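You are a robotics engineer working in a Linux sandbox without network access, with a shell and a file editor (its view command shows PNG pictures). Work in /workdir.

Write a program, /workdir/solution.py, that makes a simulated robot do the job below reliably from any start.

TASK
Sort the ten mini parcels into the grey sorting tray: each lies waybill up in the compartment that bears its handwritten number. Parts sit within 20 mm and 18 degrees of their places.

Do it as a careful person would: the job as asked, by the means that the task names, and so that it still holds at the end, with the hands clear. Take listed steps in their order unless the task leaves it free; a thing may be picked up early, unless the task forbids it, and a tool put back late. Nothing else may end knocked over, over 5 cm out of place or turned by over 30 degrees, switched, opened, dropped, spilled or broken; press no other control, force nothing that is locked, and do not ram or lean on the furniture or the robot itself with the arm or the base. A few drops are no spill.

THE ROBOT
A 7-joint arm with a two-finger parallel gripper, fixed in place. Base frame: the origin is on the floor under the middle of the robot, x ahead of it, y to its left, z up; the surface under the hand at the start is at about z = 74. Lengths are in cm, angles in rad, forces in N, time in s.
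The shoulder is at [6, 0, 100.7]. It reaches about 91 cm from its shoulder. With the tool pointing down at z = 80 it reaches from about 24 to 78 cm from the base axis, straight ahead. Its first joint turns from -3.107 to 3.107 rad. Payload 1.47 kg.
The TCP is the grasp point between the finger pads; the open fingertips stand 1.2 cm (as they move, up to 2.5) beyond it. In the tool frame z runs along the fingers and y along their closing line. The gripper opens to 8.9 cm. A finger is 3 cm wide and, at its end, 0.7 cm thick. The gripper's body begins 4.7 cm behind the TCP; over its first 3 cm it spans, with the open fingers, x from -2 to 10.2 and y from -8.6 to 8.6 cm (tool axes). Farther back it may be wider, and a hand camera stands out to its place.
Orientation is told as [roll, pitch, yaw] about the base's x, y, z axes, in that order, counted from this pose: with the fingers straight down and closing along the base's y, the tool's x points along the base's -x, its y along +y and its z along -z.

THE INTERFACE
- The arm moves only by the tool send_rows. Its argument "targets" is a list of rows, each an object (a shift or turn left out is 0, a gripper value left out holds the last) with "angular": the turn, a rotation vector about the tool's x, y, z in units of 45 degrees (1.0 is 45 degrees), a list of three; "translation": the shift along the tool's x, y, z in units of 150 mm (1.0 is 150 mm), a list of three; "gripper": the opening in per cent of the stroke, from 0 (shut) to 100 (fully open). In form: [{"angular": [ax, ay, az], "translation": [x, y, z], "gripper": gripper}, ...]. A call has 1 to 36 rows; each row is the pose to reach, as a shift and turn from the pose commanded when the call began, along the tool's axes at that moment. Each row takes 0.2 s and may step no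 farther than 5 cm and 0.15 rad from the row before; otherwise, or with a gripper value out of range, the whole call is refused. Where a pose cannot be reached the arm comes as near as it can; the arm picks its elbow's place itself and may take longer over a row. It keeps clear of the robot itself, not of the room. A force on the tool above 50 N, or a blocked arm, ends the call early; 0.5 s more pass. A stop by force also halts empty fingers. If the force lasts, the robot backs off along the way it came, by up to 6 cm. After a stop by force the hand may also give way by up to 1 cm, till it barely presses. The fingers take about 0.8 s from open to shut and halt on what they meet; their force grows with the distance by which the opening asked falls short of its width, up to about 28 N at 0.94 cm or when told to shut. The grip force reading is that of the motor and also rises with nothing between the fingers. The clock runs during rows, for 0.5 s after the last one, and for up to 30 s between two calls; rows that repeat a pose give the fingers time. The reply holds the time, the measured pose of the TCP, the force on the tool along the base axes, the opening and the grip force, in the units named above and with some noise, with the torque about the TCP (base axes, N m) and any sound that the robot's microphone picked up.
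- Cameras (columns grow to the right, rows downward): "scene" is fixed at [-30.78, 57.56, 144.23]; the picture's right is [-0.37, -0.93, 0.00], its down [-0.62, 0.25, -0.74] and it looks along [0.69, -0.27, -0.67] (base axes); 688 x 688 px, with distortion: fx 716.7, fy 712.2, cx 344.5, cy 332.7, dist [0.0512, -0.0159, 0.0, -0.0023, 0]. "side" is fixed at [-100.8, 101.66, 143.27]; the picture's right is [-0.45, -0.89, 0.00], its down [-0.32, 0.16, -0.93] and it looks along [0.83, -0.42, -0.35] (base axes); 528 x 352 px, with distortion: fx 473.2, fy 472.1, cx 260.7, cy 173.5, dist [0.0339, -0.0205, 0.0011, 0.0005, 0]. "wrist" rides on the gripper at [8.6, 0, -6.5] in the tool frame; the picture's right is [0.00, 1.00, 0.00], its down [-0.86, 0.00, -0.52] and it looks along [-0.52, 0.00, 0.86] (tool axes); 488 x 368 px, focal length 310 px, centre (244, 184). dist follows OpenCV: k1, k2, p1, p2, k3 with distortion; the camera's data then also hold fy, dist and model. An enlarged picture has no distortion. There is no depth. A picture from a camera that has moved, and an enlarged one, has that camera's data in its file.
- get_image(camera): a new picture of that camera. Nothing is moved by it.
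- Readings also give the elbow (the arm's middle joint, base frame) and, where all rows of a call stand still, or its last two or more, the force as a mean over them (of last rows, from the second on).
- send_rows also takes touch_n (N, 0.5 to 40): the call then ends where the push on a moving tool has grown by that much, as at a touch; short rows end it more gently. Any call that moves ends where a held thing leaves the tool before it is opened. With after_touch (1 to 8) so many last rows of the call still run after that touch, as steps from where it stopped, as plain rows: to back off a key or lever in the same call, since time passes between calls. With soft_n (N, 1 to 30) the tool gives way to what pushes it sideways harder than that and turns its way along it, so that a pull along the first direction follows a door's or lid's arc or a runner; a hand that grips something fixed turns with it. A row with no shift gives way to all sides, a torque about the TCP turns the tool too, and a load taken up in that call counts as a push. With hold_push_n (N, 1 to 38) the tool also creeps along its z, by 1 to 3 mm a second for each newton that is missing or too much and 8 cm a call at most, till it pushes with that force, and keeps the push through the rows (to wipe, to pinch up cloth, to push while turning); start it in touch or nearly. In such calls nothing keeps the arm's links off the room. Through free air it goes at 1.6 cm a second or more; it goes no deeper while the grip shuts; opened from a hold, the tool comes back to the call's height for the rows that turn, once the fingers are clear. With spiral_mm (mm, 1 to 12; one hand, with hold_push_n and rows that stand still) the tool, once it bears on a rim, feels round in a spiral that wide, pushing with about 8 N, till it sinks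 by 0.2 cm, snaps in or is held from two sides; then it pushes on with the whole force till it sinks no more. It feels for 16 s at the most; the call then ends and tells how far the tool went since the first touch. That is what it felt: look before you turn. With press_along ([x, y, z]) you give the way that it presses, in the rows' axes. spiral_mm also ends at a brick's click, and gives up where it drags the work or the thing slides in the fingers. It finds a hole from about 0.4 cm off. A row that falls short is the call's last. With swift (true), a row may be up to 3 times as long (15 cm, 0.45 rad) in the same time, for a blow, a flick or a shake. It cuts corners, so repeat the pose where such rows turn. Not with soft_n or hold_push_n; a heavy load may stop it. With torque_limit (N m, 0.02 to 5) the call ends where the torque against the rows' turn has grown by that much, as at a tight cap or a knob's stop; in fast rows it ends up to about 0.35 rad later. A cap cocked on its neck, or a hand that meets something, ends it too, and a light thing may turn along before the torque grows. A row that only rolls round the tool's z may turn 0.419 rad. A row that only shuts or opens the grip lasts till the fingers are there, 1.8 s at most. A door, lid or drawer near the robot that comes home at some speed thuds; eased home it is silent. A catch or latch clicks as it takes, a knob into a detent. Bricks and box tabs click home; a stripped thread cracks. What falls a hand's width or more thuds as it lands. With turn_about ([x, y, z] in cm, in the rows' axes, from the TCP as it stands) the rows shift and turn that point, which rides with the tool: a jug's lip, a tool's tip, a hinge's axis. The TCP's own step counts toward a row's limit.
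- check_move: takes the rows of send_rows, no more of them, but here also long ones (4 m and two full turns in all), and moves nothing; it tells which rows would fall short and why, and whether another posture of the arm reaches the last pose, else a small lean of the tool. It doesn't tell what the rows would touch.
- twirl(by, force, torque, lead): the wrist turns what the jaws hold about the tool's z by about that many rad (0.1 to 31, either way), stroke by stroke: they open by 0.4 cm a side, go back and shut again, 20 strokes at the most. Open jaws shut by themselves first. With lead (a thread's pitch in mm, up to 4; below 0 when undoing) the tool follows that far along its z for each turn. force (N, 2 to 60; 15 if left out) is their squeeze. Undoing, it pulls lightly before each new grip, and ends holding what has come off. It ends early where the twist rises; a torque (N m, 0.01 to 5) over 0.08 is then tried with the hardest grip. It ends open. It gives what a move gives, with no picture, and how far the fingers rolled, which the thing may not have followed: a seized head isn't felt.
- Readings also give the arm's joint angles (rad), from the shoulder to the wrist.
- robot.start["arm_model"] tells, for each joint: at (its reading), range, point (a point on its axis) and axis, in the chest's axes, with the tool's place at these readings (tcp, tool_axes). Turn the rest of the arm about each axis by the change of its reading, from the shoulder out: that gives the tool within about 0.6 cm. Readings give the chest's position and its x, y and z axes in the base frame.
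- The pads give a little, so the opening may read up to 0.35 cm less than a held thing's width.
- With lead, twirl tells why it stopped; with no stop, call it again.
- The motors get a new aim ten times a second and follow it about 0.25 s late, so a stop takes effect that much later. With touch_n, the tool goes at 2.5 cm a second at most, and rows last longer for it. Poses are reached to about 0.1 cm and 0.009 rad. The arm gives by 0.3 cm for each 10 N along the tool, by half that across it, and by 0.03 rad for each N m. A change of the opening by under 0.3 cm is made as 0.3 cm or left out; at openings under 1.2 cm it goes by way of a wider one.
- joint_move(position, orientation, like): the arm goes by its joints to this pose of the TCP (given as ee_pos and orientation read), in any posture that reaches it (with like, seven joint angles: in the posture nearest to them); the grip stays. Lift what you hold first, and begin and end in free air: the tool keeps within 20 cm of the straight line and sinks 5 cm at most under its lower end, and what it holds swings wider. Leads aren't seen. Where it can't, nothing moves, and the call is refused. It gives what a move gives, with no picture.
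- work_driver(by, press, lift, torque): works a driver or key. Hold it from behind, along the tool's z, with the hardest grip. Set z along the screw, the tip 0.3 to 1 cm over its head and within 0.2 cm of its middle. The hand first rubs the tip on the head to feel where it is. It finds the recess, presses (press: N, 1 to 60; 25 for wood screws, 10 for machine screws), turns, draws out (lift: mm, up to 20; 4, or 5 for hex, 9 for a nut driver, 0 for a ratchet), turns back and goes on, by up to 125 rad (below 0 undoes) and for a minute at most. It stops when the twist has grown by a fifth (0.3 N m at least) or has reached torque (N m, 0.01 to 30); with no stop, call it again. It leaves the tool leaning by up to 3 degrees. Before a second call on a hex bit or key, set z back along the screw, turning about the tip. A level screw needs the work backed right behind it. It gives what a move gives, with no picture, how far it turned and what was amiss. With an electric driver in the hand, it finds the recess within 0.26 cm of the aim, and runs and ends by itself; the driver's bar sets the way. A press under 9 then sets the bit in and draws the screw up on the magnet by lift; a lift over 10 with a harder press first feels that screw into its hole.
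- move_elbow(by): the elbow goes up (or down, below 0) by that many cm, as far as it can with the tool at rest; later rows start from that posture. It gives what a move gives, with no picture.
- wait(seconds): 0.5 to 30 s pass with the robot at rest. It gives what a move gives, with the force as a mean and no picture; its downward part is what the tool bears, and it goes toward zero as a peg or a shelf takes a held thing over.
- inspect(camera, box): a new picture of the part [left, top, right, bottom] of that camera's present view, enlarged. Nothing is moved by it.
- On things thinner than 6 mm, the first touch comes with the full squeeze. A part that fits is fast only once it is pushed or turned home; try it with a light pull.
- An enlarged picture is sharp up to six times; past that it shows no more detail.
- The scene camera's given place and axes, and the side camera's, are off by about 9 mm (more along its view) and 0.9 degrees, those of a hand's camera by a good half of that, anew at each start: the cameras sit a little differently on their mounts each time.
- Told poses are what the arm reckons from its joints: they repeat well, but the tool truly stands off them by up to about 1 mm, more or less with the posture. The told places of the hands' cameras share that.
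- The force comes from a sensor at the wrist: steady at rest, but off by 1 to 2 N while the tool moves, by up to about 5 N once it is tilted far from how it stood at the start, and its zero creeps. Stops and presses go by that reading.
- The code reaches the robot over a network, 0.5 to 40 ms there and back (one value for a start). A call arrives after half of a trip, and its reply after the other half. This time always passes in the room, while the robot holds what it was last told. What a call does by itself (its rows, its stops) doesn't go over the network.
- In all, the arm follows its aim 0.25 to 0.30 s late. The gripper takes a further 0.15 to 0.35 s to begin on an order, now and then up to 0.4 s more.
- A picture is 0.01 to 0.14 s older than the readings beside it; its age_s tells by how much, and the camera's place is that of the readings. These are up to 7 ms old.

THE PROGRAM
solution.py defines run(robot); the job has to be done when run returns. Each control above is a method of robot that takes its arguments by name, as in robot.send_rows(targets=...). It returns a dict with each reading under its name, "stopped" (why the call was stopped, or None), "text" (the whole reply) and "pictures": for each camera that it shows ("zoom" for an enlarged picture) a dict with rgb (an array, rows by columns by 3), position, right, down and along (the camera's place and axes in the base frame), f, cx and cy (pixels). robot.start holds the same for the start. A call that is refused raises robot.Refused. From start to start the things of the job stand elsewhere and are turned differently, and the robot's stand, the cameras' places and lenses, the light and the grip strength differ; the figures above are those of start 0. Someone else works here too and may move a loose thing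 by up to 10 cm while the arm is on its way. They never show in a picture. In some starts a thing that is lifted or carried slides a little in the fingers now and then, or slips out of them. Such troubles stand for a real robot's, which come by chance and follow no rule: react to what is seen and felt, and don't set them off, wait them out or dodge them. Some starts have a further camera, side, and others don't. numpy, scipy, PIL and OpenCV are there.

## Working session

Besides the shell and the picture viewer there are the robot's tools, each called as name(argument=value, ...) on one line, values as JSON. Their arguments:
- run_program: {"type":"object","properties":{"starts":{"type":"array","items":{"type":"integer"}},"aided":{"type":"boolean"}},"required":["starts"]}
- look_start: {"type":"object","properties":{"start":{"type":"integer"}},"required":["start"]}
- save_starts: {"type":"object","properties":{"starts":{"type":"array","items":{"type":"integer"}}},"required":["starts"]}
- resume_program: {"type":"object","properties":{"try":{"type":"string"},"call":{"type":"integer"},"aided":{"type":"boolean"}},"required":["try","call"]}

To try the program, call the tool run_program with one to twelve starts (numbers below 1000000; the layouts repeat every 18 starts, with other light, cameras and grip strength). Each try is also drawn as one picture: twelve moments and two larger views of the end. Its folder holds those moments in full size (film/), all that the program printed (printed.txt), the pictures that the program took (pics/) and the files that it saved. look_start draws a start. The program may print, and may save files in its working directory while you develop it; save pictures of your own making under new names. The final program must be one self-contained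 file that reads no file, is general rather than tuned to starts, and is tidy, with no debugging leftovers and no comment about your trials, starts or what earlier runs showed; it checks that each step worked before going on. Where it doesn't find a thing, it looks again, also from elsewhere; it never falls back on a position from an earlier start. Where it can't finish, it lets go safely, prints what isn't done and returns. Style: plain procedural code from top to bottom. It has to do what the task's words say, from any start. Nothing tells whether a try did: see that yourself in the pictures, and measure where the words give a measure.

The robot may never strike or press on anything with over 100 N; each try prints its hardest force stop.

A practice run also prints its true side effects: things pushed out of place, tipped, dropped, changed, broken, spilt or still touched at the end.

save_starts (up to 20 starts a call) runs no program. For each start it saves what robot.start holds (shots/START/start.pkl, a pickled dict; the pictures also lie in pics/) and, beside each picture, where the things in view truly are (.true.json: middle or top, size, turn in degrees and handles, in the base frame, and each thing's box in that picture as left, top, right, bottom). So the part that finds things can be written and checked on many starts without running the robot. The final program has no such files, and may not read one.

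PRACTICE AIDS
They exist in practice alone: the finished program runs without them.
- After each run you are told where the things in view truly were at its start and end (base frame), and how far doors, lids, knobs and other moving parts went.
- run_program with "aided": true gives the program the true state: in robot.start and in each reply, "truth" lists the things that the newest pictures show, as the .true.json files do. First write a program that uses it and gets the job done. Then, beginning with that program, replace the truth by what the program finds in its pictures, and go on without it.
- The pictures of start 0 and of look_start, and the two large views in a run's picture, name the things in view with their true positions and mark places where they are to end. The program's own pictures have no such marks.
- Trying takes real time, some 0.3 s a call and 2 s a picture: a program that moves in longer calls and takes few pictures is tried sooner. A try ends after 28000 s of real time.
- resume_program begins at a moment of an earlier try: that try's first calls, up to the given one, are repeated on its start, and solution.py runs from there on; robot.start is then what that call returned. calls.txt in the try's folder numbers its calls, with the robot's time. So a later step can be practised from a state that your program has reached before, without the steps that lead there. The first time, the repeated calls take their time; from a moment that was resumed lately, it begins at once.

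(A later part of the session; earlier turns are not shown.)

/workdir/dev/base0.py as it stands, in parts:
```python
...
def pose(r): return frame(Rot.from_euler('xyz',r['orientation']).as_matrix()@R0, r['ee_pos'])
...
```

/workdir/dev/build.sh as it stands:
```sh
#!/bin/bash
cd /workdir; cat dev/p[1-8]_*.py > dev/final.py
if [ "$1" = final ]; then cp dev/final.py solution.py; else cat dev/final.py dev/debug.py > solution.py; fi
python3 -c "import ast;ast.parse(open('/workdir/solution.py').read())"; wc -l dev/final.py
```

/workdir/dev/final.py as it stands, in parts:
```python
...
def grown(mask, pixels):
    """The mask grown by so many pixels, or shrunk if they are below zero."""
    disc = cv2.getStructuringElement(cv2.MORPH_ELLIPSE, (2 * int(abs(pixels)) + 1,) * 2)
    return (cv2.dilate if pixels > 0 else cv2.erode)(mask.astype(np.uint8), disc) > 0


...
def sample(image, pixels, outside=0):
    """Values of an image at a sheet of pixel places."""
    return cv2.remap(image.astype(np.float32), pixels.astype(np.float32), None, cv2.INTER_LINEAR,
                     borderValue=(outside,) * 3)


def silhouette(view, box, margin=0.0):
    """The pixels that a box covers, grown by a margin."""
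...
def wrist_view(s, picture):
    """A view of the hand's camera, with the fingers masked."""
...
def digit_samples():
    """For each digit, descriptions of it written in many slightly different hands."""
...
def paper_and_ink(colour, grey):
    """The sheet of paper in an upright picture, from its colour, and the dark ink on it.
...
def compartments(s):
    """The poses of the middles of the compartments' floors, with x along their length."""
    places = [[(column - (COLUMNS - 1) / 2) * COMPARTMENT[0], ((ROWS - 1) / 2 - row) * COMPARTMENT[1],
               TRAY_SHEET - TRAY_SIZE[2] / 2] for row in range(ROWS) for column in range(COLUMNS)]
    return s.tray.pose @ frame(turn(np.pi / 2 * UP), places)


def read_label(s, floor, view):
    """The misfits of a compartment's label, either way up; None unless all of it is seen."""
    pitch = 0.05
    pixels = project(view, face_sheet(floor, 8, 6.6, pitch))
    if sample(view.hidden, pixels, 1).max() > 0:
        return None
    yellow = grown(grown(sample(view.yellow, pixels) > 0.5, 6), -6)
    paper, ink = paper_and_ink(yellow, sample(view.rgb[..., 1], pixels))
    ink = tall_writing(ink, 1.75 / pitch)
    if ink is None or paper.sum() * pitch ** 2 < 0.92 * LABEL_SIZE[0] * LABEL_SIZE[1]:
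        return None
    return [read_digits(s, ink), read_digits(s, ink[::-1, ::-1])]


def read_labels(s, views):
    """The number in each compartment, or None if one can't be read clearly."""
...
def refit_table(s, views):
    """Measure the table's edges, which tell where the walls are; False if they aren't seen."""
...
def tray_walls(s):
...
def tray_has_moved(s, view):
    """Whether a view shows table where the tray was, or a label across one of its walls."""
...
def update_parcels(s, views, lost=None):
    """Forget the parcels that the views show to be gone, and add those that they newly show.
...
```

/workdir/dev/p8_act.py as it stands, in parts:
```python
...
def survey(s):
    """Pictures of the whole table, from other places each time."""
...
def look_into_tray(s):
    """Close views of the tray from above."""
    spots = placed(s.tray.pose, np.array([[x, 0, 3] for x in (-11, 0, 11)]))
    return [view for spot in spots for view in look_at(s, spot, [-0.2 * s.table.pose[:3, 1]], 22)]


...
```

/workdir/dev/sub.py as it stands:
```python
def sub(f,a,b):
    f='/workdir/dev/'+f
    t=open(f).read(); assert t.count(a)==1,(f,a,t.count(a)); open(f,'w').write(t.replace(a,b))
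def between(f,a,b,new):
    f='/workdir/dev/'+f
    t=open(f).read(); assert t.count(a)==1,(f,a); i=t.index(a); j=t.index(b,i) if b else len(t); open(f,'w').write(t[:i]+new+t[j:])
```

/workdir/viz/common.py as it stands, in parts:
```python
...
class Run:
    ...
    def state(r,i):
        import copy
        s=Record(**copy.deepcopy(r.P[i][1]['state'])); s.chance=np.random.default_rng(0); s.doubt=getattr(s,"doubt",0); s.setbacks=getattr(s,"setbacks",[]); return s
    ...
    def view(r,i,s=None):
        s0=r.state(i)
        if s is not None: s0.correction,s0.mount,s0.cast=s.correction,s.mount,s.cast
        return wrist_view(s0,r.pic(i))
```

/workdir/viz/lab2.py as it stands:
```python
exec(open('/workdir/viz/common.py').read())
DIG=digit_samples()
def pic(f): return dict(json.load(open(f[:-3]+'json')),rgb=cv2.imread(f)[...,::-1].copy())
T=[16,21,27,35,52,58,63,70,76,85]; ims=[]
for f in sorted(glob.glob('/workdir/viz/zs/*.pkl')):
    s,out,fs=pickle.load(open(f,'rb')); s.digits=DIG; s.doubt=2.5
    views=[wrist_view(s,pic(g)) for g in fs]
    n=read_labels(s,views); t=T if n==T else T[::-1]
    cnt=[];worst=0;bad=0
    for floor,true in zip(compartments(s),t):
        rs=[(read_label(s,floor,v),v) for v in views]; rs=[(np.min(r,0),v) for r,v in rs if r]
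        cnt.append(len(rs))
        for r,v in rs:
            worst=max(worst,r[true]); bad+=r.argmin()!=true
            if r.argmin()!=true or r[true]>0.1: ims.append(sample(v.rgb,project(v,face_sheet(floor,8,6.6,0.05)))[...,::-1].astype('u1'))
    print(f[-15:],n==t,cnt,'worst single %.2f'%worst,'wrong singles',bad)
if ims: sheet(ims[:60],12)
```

View /workdir/viz/a.png

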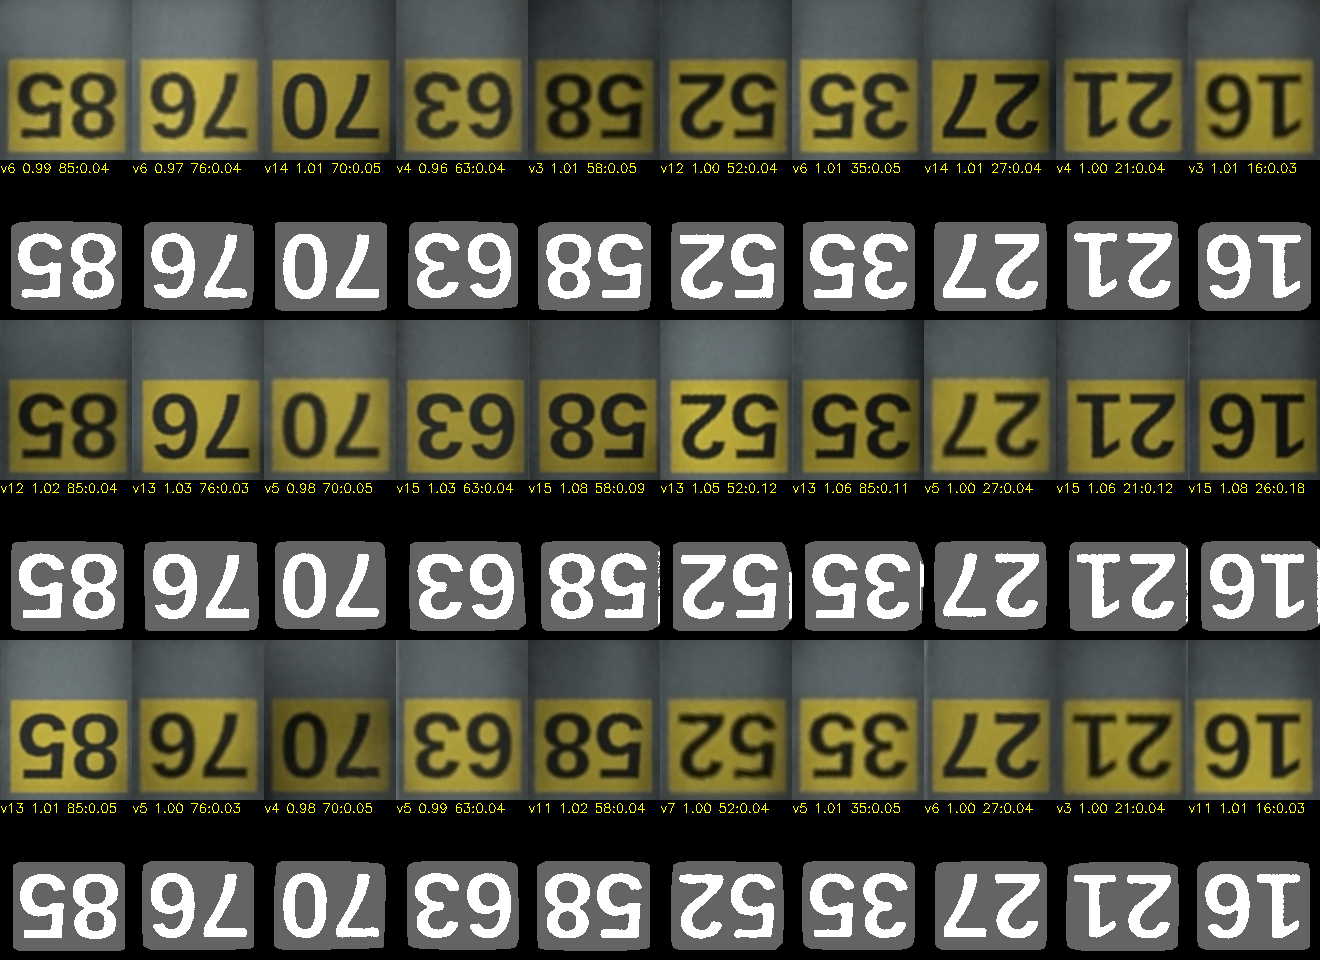

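```bash
cd /workdir && python3 - <<'EOF'
exec(open('/workdir/dev/sub.py').read())
sub('p5_read.py','''    yellow = grown(grown(sample(view.yellow, pixels) > 0.5, 6), -6)
    paper, ink = paper_and_ink(yellow, sample(view.rgb[..., 1], pixels))
''','''    yellow, grey = (np.pad(sample(image, pixels), 8) for image in (view.yellow, view.rgb[..., 1]))
    paper, ink = paper_and_ink(grown(grown(yellow > 0.5, 6), -6), grey)
''')
EOF
cat dev/p[1-8]_*.py > dev/final.py
cat > viz/lab5.py <<'EOF'
exec(open('/workdir/viz/common.py').read())
DIG=digit_samples(); T=[16,21,27,35,52,58,63,70,76,85]
for d in sorted(glob.glob('/workdir/runs/028_*')):
    r=Run(os.path.basename(d)); n=[i for i,(p,m) in enumerate(r.P) if m['state']['numbers'] is None][-1]
    s=r.state(n); s.digits=DIG; views=[r.view(i,s) for i in range(3,n+1)]
    n=read_labels(s,views); t=T if n==T else T[::-1]; cnt=[];worst=0;bad=0
    for floor,true in zip(compartments(s),t):
        rs=[np.min(q,0) for q in (read_label(s,floor,v) for v in views) if q]; cnt.append(len(rs))
        for q in rs: worst=max(worst,q[true]); bad+=q.argmin()!=true
    print(d[-8:],n==t,cnt,'worst single %.2f'%worst,'wrong singles',bad)
EOF
export OMP_NUM_THREADS=1 OPENBLAS_NUM_THREADS=1; python3 viz/lab2.py > /tmp/l2.txt & python3 viz/lab5.py; wait; grep -c True /tmp/l2.txt; grep -o "worst.*" /tmp/l2.txt | sort | uniq -c; grep -B3 -A14 "too little room" runs/028_start146/log.txt | cut -c1-200; grep -A14 "stray" runs/028_start42/log.txt | cut -c1-160
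```

```text
start128 True [4, 6, 6, 5, 3, 5, 9, 10, 9, 4] worst single 0.06 wrong singles 0
start146 True [5, 5, 6, 7, 5, 7, 9, 10, 9, 3] worst single 0.06 wrong singles 0
_start40 True [2, 6, 7, 6, 5, 6, 7, 9, 7, 5] worst single 0.06 wrong singles 0
_start42 True [4, 6, 7, 5, 5, 6, 6, 8, 6, 5] worst single 0.05 wrong singles 0
_start43 True [4, 6, 8, 6, 5, 6, 6, 9, 6, 5] worst single 0.06 wrong singles 0
_start44 True [4, 5, 8, 7, 4, 5, 7, 8, 7, 5] worst single 0.06 wrong singles 0
_start47 True [4, 5, 8, 6, 4, 5, 7, 9, 6, 5] worst single 0.06 wrong singles 0
_start48 True [4, 5, 7, 7, 5, 5, 6, 8, 6, 5] worst single 0.05 wrong singles 0
_start49 True [6, 6, 7, 4, 5, 6, 7, 7, 6, 4] worst single 0.05 wrong singles 0
_start50 True [3, 5, 8, 6, 6, 5, 6, 8, 7, 5] worst single 0.05 wrong singles 0
_start51 True [3, 6, 8, 6, 6, 6, 6, 9, 7, 5] worst single 0.05 wrong singles 0
_start52 True [4, 6, 7, 7, 5, 5, 6, 8, 6, 5] worst single 0.06 wrong singles 0
30
     12 worst single 0.05 wrong singles 0
     17 worst single 0.06 wrong singles 0
      1 worst single 0.07 wrong singles 0
      1 worst single 0.67 wrong singles 43
[  526 c335] study -> #52 tb(-43.4,-11.4) z1.63 up[0. 0. 1.] size[10.71  5.74  3.25] misfit [0.12 0.22]
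[  526 c335]   plan 0.0s grasps 0 goals 330 tray True -> None
[  526 c335]   plan 0.0s grasps 0 goals 310 tray False -> None
[  526 c335] TROUBLE a parcel has too little room round it
[  526 c335] STUDY #? tb(-36.2,-11.0) z2.80 up[-0.  1.  0.] size[8.95 5.59 3.6 ] n 10
[  532 c341]   refit 3 views good 166 share 0.86 moved 0.26 0.01 [8.83 5.14 3.55]
[  532 c341] study -> #? tb(-36.1,-11.1) z2.57 up[ 0. -1.  0.] size[8.83 5.14 3.55] misfit None
[  533 c341]   plan 0.1s grasps 90 goals 864 tray False -> grasp [-174.    0.   60.] 3.4 open 5.7 cost -1.2 goal [-29.99  -5.97   5.61] up [ 1. -0. -0.] hand [-176.   -0.  -30.] level 3.0
[  538 c344]   refit 1 views good 63 share 0.98 moved 0.14 0.01 [8.83 5.14 3.55]
[  542 c347]   refit 1 views good 64 share 1.00 moved 0.10 0.00 [8.83 5.14 3.55]
[  546 c350]   squeeze True steps 2 gap 3.57 of 3.55 asked 3.03 F 15.6
[  558 c355]   lowered True dz 0.36 touch F 15.0 [ 0.76  0.48 -0.15  1.82  0.33  1.32  0.38]
[  561 c358]   refit 1 views good 57 share 0.98 moved 0.32 0.01 [8.83 5.14 3.55]
[  561 c358] placed #? tb(-29.9,-6.3) z4.41 up[ 1. -0. -0.] size[8.83 5.14 3.55] sorted False 
[  561 c358] STUDY #? tb(-29.9,-6.3) z4.41 up[ 1. -0. -0.] size[8.83 5.14 3.55] n 10
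[  569 c365]   refit 3 views good 171 share 0.89 moved 0.28 0.02 [9.09 4.8  3.56]
[  569 c365] study -> #? tb(-30.0,-6.0) z4.55 up[1. 0. 0.] size[9.09 4.8  3.56] misfit None
[  572 c365]   plan 0.1s grasps 110 goals 408 tray False -> grasp [-86.  -0.  50.] 2.8 open 7.0 cost -1.3 goal [-29.99  -5.97   2.98] up [-0. -0.  1.] hand [-116.    0.  -40.] level 3.0
[   65 c52]   stray #? tb(33.8,3.7) z2.80 up[ 0.04  1.   -0.02] size[9.85 4.8  3.83] [-35.24   1.98   1.85]
[   65 c52]   refit 13 views good 191 share 0.96 moved 0.11 0.01 [9.   4.83 3.67]
[   74 c58] LABELS [85, 76, 70, 63, 58, 52, 35, 27, 21, 16] 85:4 85:4 85:5 76:4 76:3 76:3 70:5 70:5 70:5 63:4 63:4 63:4 - 58:5 58:9 58:4 - 52:4 52:12 52:4 35:5 
[   74 c58] bearings corr [ 0.26  0.47 -0.05] [-0.13  0.09  0.11] floor 74.08 table [46.35  1.42] [101.8   39.84   2.4 ] tray [51.32  3.39 75.03] [-1.48  5.13  
[   74 c58]     #? tb(-43.1,4.8) z1.64 up[0. 0. 1.] size[10.76  5.5   3.28]
[   74 c58]     #? tb(-26.0,8.2) z2.32 up[-0.  0.  1.] size[9.52 5.31 4.64]
[   74 c58]     #? tb(-27.2,-11.9) z2.00 up[-0. -0. -1.] size[10.05  5.44  3.99]
[   74 c58]     #? tb(24.6,6.2) z2.45 up[-0.  0.  1.] size[8.89 5.44 4.89]
[   74 c58]     #? tb(24.5,-11.5) z1.96 up[ 0. -0.  1.] size[9.76 5.36 3.92]
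[   74 c58]     #? tb(41.4,7.4) z1.84 up[-0.  0. -1.] size[11.29  5.25  3.68]
[   74 c58]     #? tb(-34.0,6.5) z2.13 up[-0.  0.  1.] size[8.61 5.14 4.26]
[   74 c58]     #? tb(34.6,-10.3) z2.34 up[-0. -0.  1.] size[10.54  5.12  4.68]
[   74 c58]     #? tb(33.8,3.8) z2.59 up[-0.  1.  0.] size[10.02  5.17  4.03]
[   74 c58]     #? tb(-36.4,-10.7) z2.42 up[-0.  1. -0.] size[9.   4.83 3.67]
[   74 c58] STUDY #? tb(-26.0,8.2) z2.32 up[-0.  0.  1.] size[9.52 5.31 4.64] n 10
```

```bash
cd /workdir; grep False /tmp/l2.txt; sed -i 's/t=T if n==T else T\[::-1\]/t=T if s.numbers[0]==16 else T[::-1]/; s/print(f\[-15:\],n==t,/print(f[-15:],n==t or n,/' viz/lab2.py; python3 viz/lab2.py > /tmp/l2.txt; grep -v True /tmp/l2.txt; grep -o "worst.*" /tmp/l2.txt | sort | uniq -c; grep -n "def get_bearings" -A26 dev/p8_act.py
```

```text
024_start74.pkl False [3, 4, 5, 4, 0, 6, 7, 7, 6, 1] worst single 0.67 wrong singles 43
024_start74.pkl None [3, 4, 5, 4, 0, 6, 7, 7, 6, 1] worst single 0.06 wrong singles 0
     12 worst single 0.05 wrong singles 0
     18 worst single 0.06 wrong singles 0
      1 worst single 0.07 wrong singles 0
66:def get_bearings(s):
67-    """Find the tray and its numbers, and the parcels."""
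68-    pictures = []
69-    for _ in range(3):
70-        pictures += survey(s)
71-        casts = [cast for cast in map(colour_cast, pictures) if cast is not None]
72-        s.cast = np.median(casts + [s.cast], 0)
73-        s.tray = find_tray(s, [wrist_view(s, picture) for picture in pictures])
74-        if s.tray is None:
75-            continue
76-        x, y, _ = local(s.table.pose, s.tray.pose[:3, 3])
77-        pictures += look_over(s, [((x, y), (x + side, y - 8)) for side in (-20, 20)])
78-        views = [wrist_view(s, picture) for picture in pictures]
79-        rough = calibrate(s, views, [(view, tray_marks(s, view), whole) for view in views], (), 1.8)
80-        fine = calibrate(s, views, label_sights(s, views), tray_walls(s), 0.6)
81-        if (rough or fine) and refit_table(s, views):
82-            s.doubt = 0.0
83-            update_parcels(s, views)
84-            s.numbers = read_labels(s, views + look_into_tray(s))
85-        if s.numbers is not None:
86-            return
87-    raise Trouble("the tray and its numbers were not found")
88-
89-
90-def take_stock(s):
91-    """Look over the whole table again for the tray and the parcels."""
92-    views = [wrist_view(s, picture) for picture in survey(s)]
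```

```bash
cd /workdir && python3 - <<'EOF'
exec(open('/workdir/dev/sub.py').read())
f='p8_act.py'
sub(f,'''    """Find the tray and its numbers, and the parcels."""
    pictures = []
    for _ in range(3):
        pictures += survey(s)
''','''    """Find the tray and its numbers, and the parcels; begin again if the tray moves meanwhile."""
    for is_last in (False, False, True):
        pictures = survey(s)
''')
sub(f,'''        if (rough or fine) and refit_table(s, views):
            s.doubt = 0.0
            update_parcels(s, views)
            s.numbers = read_labels(s, views + look_into_tray(s))
        if s.numbers is not None:
            return
''','''        if not ((rough or fine) and refit_table(s, views)):
            continue
        s.doubt, s.parcels = 0.0, []
        update_parcels(s, views)
        views += look_into_tray(s)
        s.numbers, s.stale = read_labels(s, views), any(tray_has_moved(s, view) for view in views)
        if s.numbers is not None and (is_last or not s.stale):
            return
''')
EOF
cat dev/p[1-8]_*.py > dev/final.py
cat > viz/mv.py <<'EOF'
exec(open('/workdir/viz/common.py').read())
def amounts(s, view):
    area = (view.f[0] / (view.pose[2, 3] - s.floor)) ** 2
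    table = grown(view.table & ~view.hidden & silhouette(view, s.tray, -0.4), -2)
    walls = np.any([silhouette(view, wall, -0.1) for wall in tray_walls(s)], 0)
    for parcel in s.parcels:
        walls &= ~silhouette(view, parcel, 1.0)
    return table.sum()/area, (grown(view.yellow, -1) & walls).sum()/area
def pic(f): return dict(json.load(open(f[:-3]+'json')),rgb=cv2.imread(f)[...,::-1].copy())
A=[]
for d in sorted(glob.glob('/workdir/runs/028_*')):
    r=Run(os.path.basename(d)); n=[i for i,(p,m) in enumerate(r.P) if m['state']['numbers'] is None][-1]
    s=r.state(n); A.append(np.max([amounts(s,r.view(i,s)) for i in range(3,n+1)],0))
for f in sorted(glob.glob('/workdir/viz/zs/*.pkl')):
    s,out,fs=pickle.load(open(f,'rb')); s.doubt=2.5
    A.append(np.max([amounts(s,wrist_view(s,pic(g))) for g in fs],0))
print(len(A),np.sort(A,0)[-4:].T,'limit 4')
EOF
python3 viz/mv.py; dev/build.sh final; awk 'length>104' solution.py | wc -l; python3 - <<'EOF'
import ast,re
src=open('/workdir/solution.py').read(); t=ast.parse(src)
names=[n.name for n in ast.walk(t) if isinstance(n,(ast.FunctionDef,ast.ClassDef))]+[x.id for n in t.body if isinstance(n,ast.Assign) for x in ast.walk(n.targets[0]) if isinstance(x,ast.Name)]
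print('unused',[n for n in names if len(re.findall(r'\b'+n+r'\b',src))<2])
print('file use',re.findall(r'\bopen\(|imwrite|imread|pickle|truth',src))
EOF
```

```text
43 [[0.   0.   0.   0.  ]
 [0.   0.   0.   0.05]] limit 4
2036 dev/final.py
0
unused []
file use []
```

run_program(starts=[53,54,55,164,57,58,59,60,61,62,63,64])

```text
start 53: the program ran to its end; ended at 732 s after 535 calls; force stops 0; side effects: none; picture: runs/029_start53/film.png
truly, at the start (base frame, cm): 
truly, at the end (base frame, cm): sorting tray middle [45.8, -6.7, 74.9], turned -88.0 degrees; mini parcel middle [39.4, 7.5, 76.4], turned -88.0 degrees; mini parcel middle [40.3, -21.4, 76.2], turned 92.0 degrees; mini parcel middle [51.9, -6.6, 76.7], turned -88.0 degrees; mini parcel middle [39.9, -7.0, 76.5], turned 92.0 degrees; mini parcel middle [51.9, -21.0, 76.1], turned -88.0 degrees; mini parcel middle [51.3, 7.8, 76.3], turned -89.0 degrees; mini parcel middle [51.5, 0.6, 76.6], turned 91.0 degrees; mini parcel middle [39.5, 0.2, 76.8], turned 92.0 degrees; mini parcel middle [51.6, -13.8, 76.4], turned 91.0 degrees; mini parcel middle [40.1, -14.1, 76.1], turned 93.0 degrees
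All ten parcels lie waybill up in their compartments.

start 54: the program ran to its end; ended at 939 s after 680 calls; force stops 0; side effects: none; picture: runs/029_start54/film.png
truly, at the start (base frame, cm): 
truly, at the end (base frame, cm): sorting tray middle [47.7, 26.9, 74.9], turned -43.0 degrees; mini parcel middle [33.0, 32.5, 76.4], turned -44.0 degrees; mini parcel middle [54.0, 12.5, 76.2], turned -43.0 degrees; mini parcel middle [51.8, 31.3, 76.7], turned -44.0 degrees; mini parcel middle [43.6, 22.5, 76.5], turned 136.0 degrees; mini parcel middle [62.0, 21.1, 76.1], turned -43.0 degrees; mini parcel middle [41.4, 41.2, 76.3], turned 136.0 degrees; mini parcel middle [46.6, 36.3, 76.6], turned -44.0 degrees; mini parcel middle [38.5, 27.7, 76.8], turned -43.0 degrees; mini parcel middle [57.0, 26.2, 76.4], turned -45.0 degrees; mini parcel middle [48.8, 17.6, 76.1], turned 137.0 degrees
Trying again: a parcel slipped out of the fingers.
Trying again: a parcel slipped out of the fingers.
Trying again: a parcel slipped out of the fingers.
All ten parcels lie waybill up in their compartments.

start 55: the program ran to its end; ended at 748 s after 527 calls; force stops 0; side effects: none; picture: runs/029_start55/film.png
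truly, at the start (base frame, cm): 
truly, at the end (base frame, cm): sorting tray middle [33.8, 33.7, 74.9], turned -40.0 degrees; mini parcel middle [18.8, 38.6, 76.4], turned -40.0 degrees; mini parcel middle [41.1, 20.0, 76.2], turned -40.0 degrees; mini parcel middle [37.7, 38.3, 76.7], turned 141.0 degrees; mini parcel middle [30.1, 29.2, 76.5], turned -40.0 degrees; mini parcel middle [48.7, 29.1, 76.1], turned 140.0 degrees; mini parcel middle [26.7, 47.7, 76.3], turned -41.0 degrees; mini parcel middle [32.0, 43.0, 76.6], turned 139.0 degrees; mini parcel middle [24.6, 33.9, 76.8], turned -40.0 degrees; mini parcel middle [43.2, 33.7, 76.4], turned 139.0 degrees; mini parcel middle [35.5, 24.5, 76.1], turned -39.0 degrees
All ten parcels lie waybill up in their compartments.

start 164: the program ran to its end; ended at 760 s after 537 calls; force stops 0; side effects: none; picture: runs/029_start164/film.png
truly, at the start (base frame, cm): 
truly, at the end (base frame, cm): sorting tray middle [45.4, 9.4, 74.9], turned 3.0 degrees; mini parcel middle [31.7, 2.6, 76.4], turned -177.0 degrees; mini parcel middle [60.1, 4.6, 76.2], turned -177.0 degrees; mini parcel middle [45.0, 15.6, 76.7], turned 4.0 degrees; mini parcel middle [45.7, 3.6, 76.5], turned -177.0 degrees; mini parcel middle [59.4, 16.3, 76.1], turned 3.0 degrees; mini parcel middle [30.8, 14.5, 76.3], turned -177.0 degrees; mini parcel middle [37.9, 15.0, 76.6], turned -177.0 degrees; mini parcel middle [38.5, 3.0, 76.8], turned -177.0 degrees; mini parcel middle [52.3, 15.6, 76.4], turned -178.0 degrees; mini parcel middle [52.9, 4.1, 76.1], turned 3.0 degrees
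All ten parcels lie waybill up in their compartments.

start 57: the program ran to its end; ended at 776 s after 536 calls; force stops 0; side effects: none; picture: runs/029_start57/film.png
truly, at the start (base frame, cm): 
truly, at the end (base frame, cm): sorting tray middle [48.9, 27.8, 74.9], turned -51.0 degrees; mini parcel middle [35.2, 35.3, 76.4], turned -51.0 degrees; mini parcel middle [53.5, 12.9, 76.2], turned 129.0 degrees; mini parcel middle [53.6, 31.6, 76.7], turned -51.0 degrees; mini parcel middle [44.3, 24.1, 76.5], turned -50.0 degrees; mini parcel middle [62.4, 20.4, 76.1], turned -51.0 degrees; mini parcel middle [44.4, 42.7, 76.3], turned 129.0 degrees; mini parcel middle [48.9, 37.0, 76.6], turned 129.0 degrees; mini parcel middle [39.8, 29.6, 76.8], turned -50.0 degrees; mini parcel middle [58.1, 26.0, 76.4], turned 128.0 degrees; mini parcel middle [48.9, 18.5, 76.1], turned 130.0 degrees
All ten parcels lie waybill up in their compartments.

start 58: the program ran to its end; ended at 753 s after 541 calls; force stops 0; side effects: none; picture: runs/029_start58/film.png
truly, at the start (base frame, cm): 
truly, at the end (base frame, cm): sorting tray middle [44.8, -2.9, 74.9], turned -85.0 degrees; mini parcel middle [37.7, 11.0, 76.4], turned -84.0 degrees; mini parcel middle [40.3, -17.8, 76.2], turned 95.0 degrees; mini parcel middle [50.9, -2.4, 76.7], turned -84.0 degrees; mini parcel middle [39.0, -3.5, 76.5], turned 95.0 degrees; mini parcel middle [52.0, -16.7, 76.1], turned -85.0 degrees; mini parcel middle [49.5, 11.9, 76.3], turned -85.0 degrees; mini parcel middle [50.2, 4.8, 76.6], turned 94.0 degrees; mini parcel middle [38.3, 3.7, 76.8], turned -84.0 degrees; mini parcel middle [51.5, -9.5, 76.4], turned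 -86.0 degrees; mini parcel middle [39.6, -10.7, 76.1], turned 95.0 degrees
All ten parcels lie waybill up in their compartments.

start 59: the program ran to its end; ended at 783 s after 556 calls; force stops 0; side effects: none; picture: runs/029_start59/film.png
truly, at the start (base frame, cm): 
truly, at the end (base frame, cm): sorting tray middle [46.4, 31.1, 74.9], turned -44.0 degrees; mini parcel middle [31.9, 36.9, 76.4], turned -44.0 degrees; mini parcel middle [52.4, 16.8, 76.2], turned -44.0 degrees; mini parcel middle [50.6, 35.5, 76.7], turned -45.0 degrees; mini parcel middle [42.5, 26.8, 76.5], turned 135.0 degrees; mini parcel middle [60.7, 25.4, 76.1], turned -45.0 degrees; mini parcel middle [40.3, 45.6, 76.3], turned 135.0 degrees; mini parcel middle [45.4, 40.4, 76.6], turned 135.0 degrees; mini parcel middle [37.3, 31.8, 76.8], turned 136.0 degrees; mini parcel middle [55.7, 30.5, 76.4], turned 134.0 degrees; mini parcel middle [47.3, 21.9, 76.1], turned 136.0 degrees
Trying again: a parcel was not where the fingers went for it.
All ten parcels lie waybill up in their compartments.

start 60: the program ran to its end; ended at 858 s after 589 calls; force stops 0; side effects: none; picture: runs/029_start60/film.png
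truly, at the start (base frame, cm): 
truly, at the end (base frame, cm): sorting tray middle [51.4, 3.5, 74.9], turned -83.0 degrees; mini parcel middle [43.7, 17.4, 76.4], turned -83.0 degrees; mini parcel middle [47.3, -11.7, 76.2], turned 97.0 degrees; mini parcel middle [57.2, 4.4, 76.7], turned -83.0 degrees; mini parcel middle [45.6, 2.9, 76.5], turned -83.0 degrees; mini parcel middle [58.8, -10.1, 76.1], turned -83.0 degrees; mini parcel middle [55.4, 18.5, 76.3], turned 96.0 degrees; mini parcel middle [56.3, 11.4, 76.6], turned 95.0 degrees; mini parcel middle [44.9, 10.1, 76.8], turned -83.0 degrees; mini parcel middle [57.8, -3.0, 76.4], turned -85.0 degrees; mini parcel middle [46.3, -4.6, 76.1], turned -84.0 degrees
Trying again: a parcel was not where the fingers went for it.
Trying again: a parcel was not where the fingers went for it.
All ten parcels lie waybill up in their compartments.

start 61: the program ran to its end; ended at 759 s after 539 calls; force stops 0; side effects: none; picture: runs/029_start61/film.png
truly, at the start (base frame, cm): 
truly, at the end (base frame, cm): sorting tray middle [45.9, 5.4, 74.9], turned -86.0 degrees; mini parcel middle [38.9, 19.4, 76.4], turned -86.0 degrees; mini parcel middle [40.9, -9.4, 76.2], turned -86.0 degrees; mini parcel middle [51.7, 5.8, 76.7], turned 94.0 degrees; mini parcel middle [39.9, 4.8, 76.5], turned -86.0 degrees; mini parcel middle [52.8, -8.6, 76.1], turned 94.0 degrees; mini parcel middle [51.1, 20.1, 76.3], turned -87.0 degrees; mini parcel middle [51.4, 13.0, 76.6], turned 93.0 degrees; mini parcel middle [39.6, 12.2, 76.8], turned 96.0 degrees; mini parcel middle [52.4, -1.4, 76.4], turned 93.0 degrees; mini parcel middle [40.5, -2.4, 76.1], turned 94.0 degrees
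All ten parcels lie waybill up in their compartments.

start 62: the program ran to its end; ended at 741 s after 530 calls; force stops 0; side effects: none; picture: runs/029_start62/film.png
truly, at the start (base frame, cm): 
truly, at the end (base frame, cm): sorting tray middle [43.5, -8.2, 74.9], turned -98.0 degrees; mini parcel middle [39.5, 7.0, 76.4], turned -98.0 degrees; mini parcel middle [35.7, -21.6, 76.2], turned 82.0 degrees; mini parcel middle [49.5, -8.9, 76.7], turned -98.0 degrees; mini parcel middle [37.9, -7.3, 76.5], turned -98.0 degrees; mini parcel middle [47.7, -23.2, 76.1], turned 82.0 degrees; mini parcel middle [51.5, 5.3, 76.3], turned -98.0 degrees; mini parcel middle [50.5, -1.8, 76.6], turned -99.0 degrees; mini parcel middle [38.7, -0.2, 76.8], turned 83.0 degrees; mini parcel middle [48.7, -16.0, 76.4], turned -99.0 degrees; mini parcel middle [36.8, -14.6, 76.1], turned -98.0 degrees
All ten parcels lie waybill up in their compartments.

start 63: the program ran to its end; ended at 752 s after 532 calls; force stops 0; side effects: none; picture: runs/029_start63/film.png
truly, at the start (base frame, cm): 
truly, at the end (base frame, cm): sorting tray middle [45.0, 41.5, 74.9], turned -41.0 degrees; mini parcel middle [30.1, 46.9, 76.4], turned 139.0 degrees; mini parcel middle [52.0, 27.6, 76.2], turned -42.0 degrees; mini parcel middle [49.0, 45.9, 76.7], turned 139.0 degrees; mini parcel middle [41.2, 37.1, 76.5], turned 139.0 degrees; mini parcel middle [59.5, 36.5, 76.1], turned -41.0 degrees; mini parcel middle [38.1, 55.3, 76.3], turned -42.0 degrees; mini parcel middle [43.6, 50.7, 76.6], turned 138.0 degrees; mini parcel middle [35.8, 41.9, 76.8], turned -40.0 degrees; mini parcel middle [54.1, 41.1, 76.4], turned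 -42.0 degrees; mini parcel middle [46.5, 32.3, 76.1], turned 138.0 degrees
All ten parcels lie waybill up in their compartments.

start 64: the program ran to its end; ended at 751 s after 526 calls; force stops 0; side effects: none; picture: runs/029_start64/film.png
truly, at the start (base frame, cm): 
truly, at the end (base frame, cm): sorting tray middle [44.7, 32.4, 74.9], turned -46.0 degrees; mini parcel middle [30.5, 39.0, 76.4], turned 133.0 degrees; mini parcel middle [50.3, 18.0, 76.2], turned -46.0 degrees; mini parcel middle [49.2, 36.7, 76.7], turned -46.0 degrees; mini parcel middle [40.5, 28.5, 76.5], turned 134.0 degrees; mini parcel middle [58.8, 26.1, 76.1], turned 134.0 degrees; mini parcel middle [39.1, 47.0, 76.3], turned -46.0 degrees; mini parcel middle [44.0, 41.7, 76.6], turned 133.0 degrees; mini parcel middle [35.4, 33.6, 76.8], turned 135.0 degrees; mini parcel middle [54.0, 31.5, 76.4], turned -47.0 degrees; mini parcel middle [45.2, 23.1, 76.1], turned -46.0 degrees
All ten parcels lie waybill up in their compartments.
```

run_program(starts=[65,66,67,68,69,70,71,72,73,75,76,77])

```text
start 65: the program ran to its end; ended at 775 s after 558 calls; force stops 0; side effects: none; picture: runs/030_start65/film.png
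truly, at the start (base frame, cm): 
truly, at the end (base frame, cm): sorting tray middle [37.3, 39.7, 74.9], turned -35.0 degrees; mini parcel middle [22.3, 43.3, 76.4], turned -36.0 degrees; mini parcel middle [45.5, 26.3, 76.2], turned 144.0 degrees; mini parcel middle [40.8, 44.5, 76.7], turned 145.0 degrees; mini parcel middle [34.2, 34.7, 76.5], turned 145.0 degrees; mini parcel middle [52.6, 36.1, 76.1], turned 145.0 degrees; mini parcel middle [29.3, 53.1, 76.3], turned -36.0 degrees; mini parcel middle [35.1, 48.8, 76.6], turned 144.0 degrees; mini parcel middle [28.4, 39.0, 76.8], turned -35.0 degrees; mini parcel middle [46.8, 40.4, 76.4], turned 143.0 degrees; mini parcel middle [40.0, 30.5, 76.1], turned -35.0 degrees
Trying again: a parcel slipped out of the fingers.
Trying again: a parcel slipped out of the fingers.
All ten parcels lie waybill up in their compartments.

start 66: the program ran to its end; ended at 848 s after 605 calls; force stops 0; side effects: none; picture: runs/030_start66/film.png
truly, at the start (base frame, cm): 
truly, at the end (base frame, cm): sorting tray middle [47.6, -10.5, 74.9], turned -89.0 degrees; mini parcel middle [41.5, 4.1, 76.4], turned 91.0 degrees; mini parcel middle [41.7, -25.0, 76.2], turned 91.0 degrees; mini parcel middle [53.4, -10.4, 76.7], turned 91.0 degrees; mini parcel middle [41.7, -10.6, 76.5], turned 91.0 degrees; mini parcel middle [53.6, -24.8, 76.1], turned 91.0 degrees; mini parcel middle [53.4, 4.0, 76.3], turned -90.0 degrees; mini parcel middle [53.4, -3.1, 76.6], turned 91.0 degrees; mini parcel middle [41.6, -3.4, 76.8], turned -88.0 degrees; mini parcel middle [53.6, -17.6, 76.4], turned -90.0 degrees; mini parcel middle [42.0, -17.8, 76.1], turned 91.0 degrees
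Trying again: a parcel slipped out of the fingers.
All ten parcels lie waybill up in their compartments.

start 67: the program ran to its end; ended at 815 s after 581 calls; force stops 0; side effects: none; picture: runs/030_start67/film.png
truly, at the start (base frame, cm): 
truly, at the end (base frame, cm): sorting tray middle [47.8, 2.9, 74.9], turned -85.0 degrees; mini parcel middle [40.5, 16.8, 76.4], turned -85.0 degrees; mini parcel middle [43.2, -12.0, 76.2], turned 95.0 degrees; mini parcel middle [53.8, 3.5, 76.7], turned -85.0 degrees; mini parcel middle [42.0, 2.4, 76.5], turned 95.0 degrees; mini parcel middle [54.7, -10.9, 76.1], turned 95.0 degrees; mini parcel middle [52.0, 17.9, 76.3], turned 95.0 degrees; mini parcel middle [53.1, 10.7, 76.6], turned 94.0 degrees; mini parcel middle [41.3, 9.6, 76.8], turned -83.0 degrees; mini parcel middle [54.2, -3.7, 76.4], turned -86.0 degrees; mini parcel middle [42.3, -4.8, 76.1], turned -84.0 degrees
Trying again: a waybill could not be read.
Trying again: a waybill could not be read.
All ten parcels lie waybill up in their compartments.

start 68: the program ran to its end; ended at 762 s after 523 calls; force stops 0; side effects: none; picture: runs/030_start68/film.png
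truly, at the start (base frame, cm): sorting tray middle [45.3, 40.6, 74.9], turned -48.0 degrees; mini parcel middle [20.1, 52.6, 76.0], turned 120.0 degrees; mini parcel middle [14.0, 58.4, 76.5], turned 131.0 degrees; mini parcel middle [31.7, 60.0, 76.3], turned -54.0 degrees; mini parcel middle [29.6, 70.2, 76.1], turned 130.0 degrees; mini parcel middle [14.9, 72.5, 75.7], turned -11.0 degrees; mini parcel middle [51.0, 14.6, 75.9], turned -55.0 degrees; mini parcel middle [58.2, 5.9, 76.2], turned 145.0 degrees; mini parcel middle [61.5, 21.7, 76.4], turned 140.0 degrees; mini parcel middle [72.5, 20.3, 76.5], turned 157.0 degrees; mini parcel middle [73.0, 4.2, 75.7], turned -93.0 degrees
truly, at the end (base frame, cm): sorting tray middle [45.3, 40.6, 74.9], turned -48.0 degrees; mini parcel middle [31.1, 47.3, 76.4], turned 132.0 degrees; mini parcel middle [50.8, 26.2, 76.2], turned -48.0 degrees; mini parcel middle [49.6, 44.6, 76.7], turned -47.0 degrees; mini parcel middle [41.0, 36.7, 76.5], turned -48.0 degrees; mini parcel middle [59.3, 34.1, 76.1], turned -47.0 degrees; mini parcel middle [39.8, 55.2, 76.3], turned -48.0 degrees; mini parcel middle [44.8, 50.0, 76.6], turned 131.0 degrees; mini parcel middle [36.2, 42.0, 76.8], turned 134.0 degrees; mini parcel middle [54.5, 39.4, 76.4], turned -49.0 degrees; mini parcel middle [45.8, 31.5, 76.1], turned 132.0 degrees
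All ten parcels lie waybill up in their compartments.

start 69: the program ran to its end; ended at 747 s after 533 calls; force stops 0; side effects: none; picture: runs/030_start69/film.png
truly, at the start (base frame, cm): 
truly, at the end (base frame, cm): sorting tray middle [42.0, 28.2, 74.9], turned -42.0 degrees; mini parcel middle [27.2, 33.6, 76.4], turned -43.0 degrees; mini parcel middle [48.5, 13.9, 76.2], turned -42.0 degrees; mini parcel middle [46.0, 32.5, 76.7], turned 138.0 degrees; mini parcel middle [38.0, 23.8, 76.5], turned -43.0 degrees; mini parcel middle [56.7, 22.8, 76.1], turned -42.0 degrees; mini parcel middle [35.6, 42.4, 76.3], turned -43.0 degrees; mini parcel middle [40.8, 37.4, 76.6], turned 136.0 degrees; mini parcel middle [32.7, 28.7, 76.8], turned -42.0 degrees; mini parcel middle [51.3, 27.7, 76.4], turned -44.0 degrees; mini parcel middle [43.2, 18.8, 76.1], turned -42.0 degrees
All ten parcels lie waybill up in their compartments.

start 70: the program ran to its end; ended at 801 s after 561 calls; force stops 0; side effects: none; picture: runs/030_start70/film.png
truly, at the start (base frame, cm): 
truly, at the end (base frame, cm): sorting tray middle [50.3, -9.8, 74.9], turned -89.0 degrees; mini parcel middle [44.0, 4.5, 76.4], turned 91.0 degrees; mini parcel middle [44.4, -24.3, 76.2], turned 91.0 degrees; mini parcel middle [56.2, -9.7, 76.7], turned -88.0 degrees; mini parcel middle [44.5, -10.0, 76.5], turned 91.0 degrees; mini parcel middle [56.5, -24.1, 76.1], turned 92.0 degrees; mini parcel middle [55.7, 4.8, 76.3], turned 91.0 degrees; mini parcel middle [56.1, -2.5, 76.6], turned 90.0 degrees; mini parcel middle [44.2, -2.8, 76.8], turned -88.0 degrees; mini parcel middle [56.2, -16.9, 76.4], turned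 90.0 degrees; mini parcel middle [44.5, -17.2, 76.1], turned 91.0 degrees
Trying again: a parcel was not where the fingers went for it.
All ten parcels lie waybill up in their compartments.

start 71: the program ran to its end; ended at 842 s after 613 calls; force stops 0; side effects: none; picture: runs/030_start71/film.png
truly, at the start (base frame, cm): 
truly, at the end (base frame, cm): sorting tray middle [45.8, -6.7, 74.9], turned -88.0 degrees; mini parcel middle [39.5, 7.5, 76.4], turned -89.0 degrees; mini parcel middle [40.3, -21.4, 76.2], turned 91.0 degrees; mini parcel middle [51.8, -6.6, 76.7], turned -88.0 degrees; mini parcel middle [39.9, -7.0, 76.5], turned 92.0 degrees; mini parcel middle [51.9, -21.0, 76.1], turned -88.0 degrees; mini parcel middle [51.4, 7.8, 76.3], turned -89.0 degrees; mini parcel middle [51.5, 0.6, 76.6], turned 91.0 degrees; mini parcel middle [39.6, 0.3, 76.8], turned 92.0 degrees; mini parcel middle [51.7, -13.7, 76.4], turned -90.0 degrees; mini parcel middle [40.0, -14.2, 76.1], turned 92.0 degrees
Trying again: a parcel was not where the fingers went for it.
Trying again: a parcel slipped out of the fingers.
Trying again: a parcel slipped out of the fingers.
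All ten parcels lie waybill up in their compartments.

start 72: the program ran to its end; ended at 933 s after 665 calls; force stops 0; side effects: none; picture: runs/030_start72/film.png
truly, at the start (base frame, cm): 
truly, at the end (base frame, cm): sorting tray middle [47.7, 26.9, 74.9], turned -43.0 degrees; mini parcel middle [33.2, 32.6, 76.4], turned -43.0 degrees; mini parcel middle [53.9, 12.5, 76.2], turned -44.0 degrees; mini parcel middle [51.9, 31.3, 76.7], turned -43.0 degrees; mini parcel middle [43.7, 22.6, 76.5], turned -44.0 degrees; mini parcel middle [62.2, 21.1, 76.1], turned -44.0 degrees; mini parcel middle [41.5, 41.3, 76.3], turned 136.0 degrees; mini parcel middle [46.8, 36.3, 76.6], turned -44.0 degrees; mini parcel middle [38.5, 27.6, 76.8], turned -43.0 degrees; mini parcel middle [57.1, 26.3, 76.4], turned -45.0 degrees; mini parcel middle [48.9, 17.6, 76.1], turned 136.0 degrees
Trying again: a parcel slipped out of the fingers.
Trying again: a parcel was not where the fingers went for it.
Trying again: a parcel slipped out of the fingers.
Trying again: a parcel slipped out of the fingers.
All ten parcels lie waybill up in their compartments.

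start 73: the program ran to its end; ended at 811 s after 579 calls; force stops 0; side effects: none; picture: runs/030_start73/film.png
truly, at the start (base frame, cm): 
truly, at the end (base frame, cm): sorting tray middle [33.8, 33.7, 74.9], turned -40.0 degrees; mini parcel middle [18.8, 38.4, 76.4], turned -40.0 degrees; mini parcel middle [40.9, 20.0, 76.2], turned -40.0 degrees; mini parcel middle [37.5, 38.3, 76.7], turned 140.0 degrees; mini parcel middle [29.9, 29.3, 76.5], turned -40.0 degrees; mini parcel middle [48.5, 29.0, 76.1], turned 140.0 degrees; mini parcel middle [26.6, 47.7, 76.3], turned -40.0 degrees; mini parcel middle [32.1, 43.0, 76.6], turned 139.0 degrees; mini parcel middle [24.3, 33.9, 76.8], turned 141.0 degrees; mini parcel middle [43.1, 33.8, 76.4], turned 140.0 degrees; mini parcel middle [35.3, 24.6, 76.1], turned -40.0 degrees
Trying again: a parcel slipped out of the fingers.
Trying again: a parcel was not where the fingers went for it.
Trying again: a parcel slipped out of the fingers.
All ten parcels lie waybill up in their compartments.

start 75: the program ran to its end; ended at 790 s after 556 calls; force stops 0; side effects: none; picture: runs/030_start75/film.png
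truly, at the start (base frame, cm): 
truly, at the end (base frame, cm): sorting tray middle [48.9, 27.8, 74.9], turned -51.0 degrees; mini parcel middle [35.2, 35.1, 76.4], turned -50.0 degrees; mini parcel middle [53.5, 12.9, 76.2], turned 129.0 degrees; mini parcel middle [53.5, 31.6, 76.7], turned -51.0 degrees; mini parcel middle [44.2, 24.1, 76.5], turned -50.0 degrees; mini parcel middle [62.7, 20.5, 76.1], turned 129.0 degrees; mini parcel middle [44.4, 42.7, 76.3], turned -51.0 degrees; mini parcel middle [48.9, 37.1, 76.6], turned 129.0 degrees; mini parcel middle [39.8, 29.5, 76.8], turned -50.0 degrees; mini parcel middle [58.1, 26.1, 76.4], turned 128.0 degrees; mini parcel middle [49.0, 18.6, 76.1], turned 129.0 degrees
Trying again: a parcel slipped out of the fingers.
All ten parcels lie waybill up in their compartments.

start 76: the program ran to its end; ended at 791 s after 573 calls; force stops 0; side effects: none; picture: runs/030_start76/film.png
truly, at the start (base frame, cm): 
truly, at the end (base frame, cm): sorting tray middle [44.8, -2.9, 74.9], turned -85.0 degrees; mini parcel middle [37.6, 10.8, 76.4], turned -84.0 degrees; mini parcel middle [40.2, -17.9, 76.2], turned 95.0 degrees; mini parcel middle [51.0, -2.4, 76.7], turned -84.0 degrees; mini parcel middle [39.1, -3.5, 76.5], turned 96.0 degrees; mini parcel middle [52.0, -16.8, 76.1], turned -85.0 degrees; mini parcel middle [49.5, 11.9, 76.3], turned -85.0 degrees; mini parcel middle [50.2, 4.7, 76.6], turned 95.0 degrees; mini parcel middle [38.3, 3.6, 76.8], turned -84.0 degrees; mini parcel middle [51.5, -9.6, 76.4], turned -86.0 degrees; mini parcel middle [39.6, -10.7, 76.1], turned 95.0 degrees
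Trying again: a parcel was not where the fingers went for it.
All ten parcels lie waybill up in their compartments.

start 77: the program ran to its end; ended at 774 s after 543 calls; force stops 0; side effects: none; picture: runs/030_start77/film.png
truly, at the start (base frame, cm): 
truly, at the end (base frame, cm): sorting tray middle [46.4, 31.1, 74.9], turned -44.0 degrees; mini parcel middle [32.0, 36.9, 76.4], turned -44.0 degrees; mini parcel middle [52.6, 16.8, 76.2], turned -44.0 degrees; mini parcel middle [50.8, 35.4, 76.7], turned -44.0 degrees; mini parcel middle [42.4, 26.9, 76.5], turned 136.0 degrees; mini parcel middle [60.8, 25.5, 76.1], turned -44.0 degrees; mini parcel middle [40.4, 45.5, 76.3], turned 135.0 degrees; mini parcel middle [45.6, 40.5, 76.6], turned 135.0 degrees; mini parcel middle [37.3, 31.8, 76.8], turned 136.0 degrees; mini parcel middle [55.7, 30.2, 76.4], turned 134.0 degrees; mini parcel middle [47.3, 21.7, 76.1], turned 137.0 degrees
All ten parcels lie waybill up in their compartments.
```

```bash
cd /workdir && ls && ls runs | tail -30 && ls viz dev && wc -l solution.py && cat runs/030_start67/printed.txt
```

```text
dev
pics
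runs
shots
solution.py
start0
viz
028_start47
028_start48
028_start49
028_start50
028_start51
028_start52
029_start164
029_start53
029_start54
029_start55
029_start57
029_start58
029_start59
029_start60
029_start61
029_start62
029_start63
029_start64
030_start65
030_start66
030_start67
030_start68
030_start69
030_start70
030_start71
030_start72
030_start73
030_start75
030_start76
030_start77
dev:
bak1
bak2
bak3
bak4
base0.py
build.sh
collect.py
debug.py
final.py
p1_head.py
p2_arm.py
p3_move.py
p4_see.py
p5_read.py
p6_find.py
p7_plan.py
p8_act.py
probe.py
sub.py
t_drop.py
t_nudge.py
t_room.py
t_slide.py

viz:
a.png
aug.py
aug2.py
common.py
contact.py
d0.py
d1.py
d2.py
drops
drops.py
ends.py
f1.py
f2.py
f3.py
f4.py
f5.py
f6.py
fin.py
g1.py
g2.py
g3.py
g4.py
hand.py
iktest.py
lab.py
lab2.py
lab3.py
lab4.py
lab5.py
layouts.pkl
m1.txt
m2.txt
mc.py
miss.py
mv.py
n1.py
ortho.py
s5.py
s6.py
s7.py
scenes0.png
scenes1.png
scenes2.png
show.py
st_022_18.pkl
st_022_19.pkl
st_022_20.pkl
st_022_21.pkl
st_022_22.pkl
st_022_23.pkl
t1.py
t2.py
t3.py
t4.py
t5.py
t6.py
wb.py
zooms.py
zs
2036 solution.py
Trying again: a waybill could not be read.
Trying again: a waybill could not be read.
All ten parcels lie waybill up in their compartments.
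```

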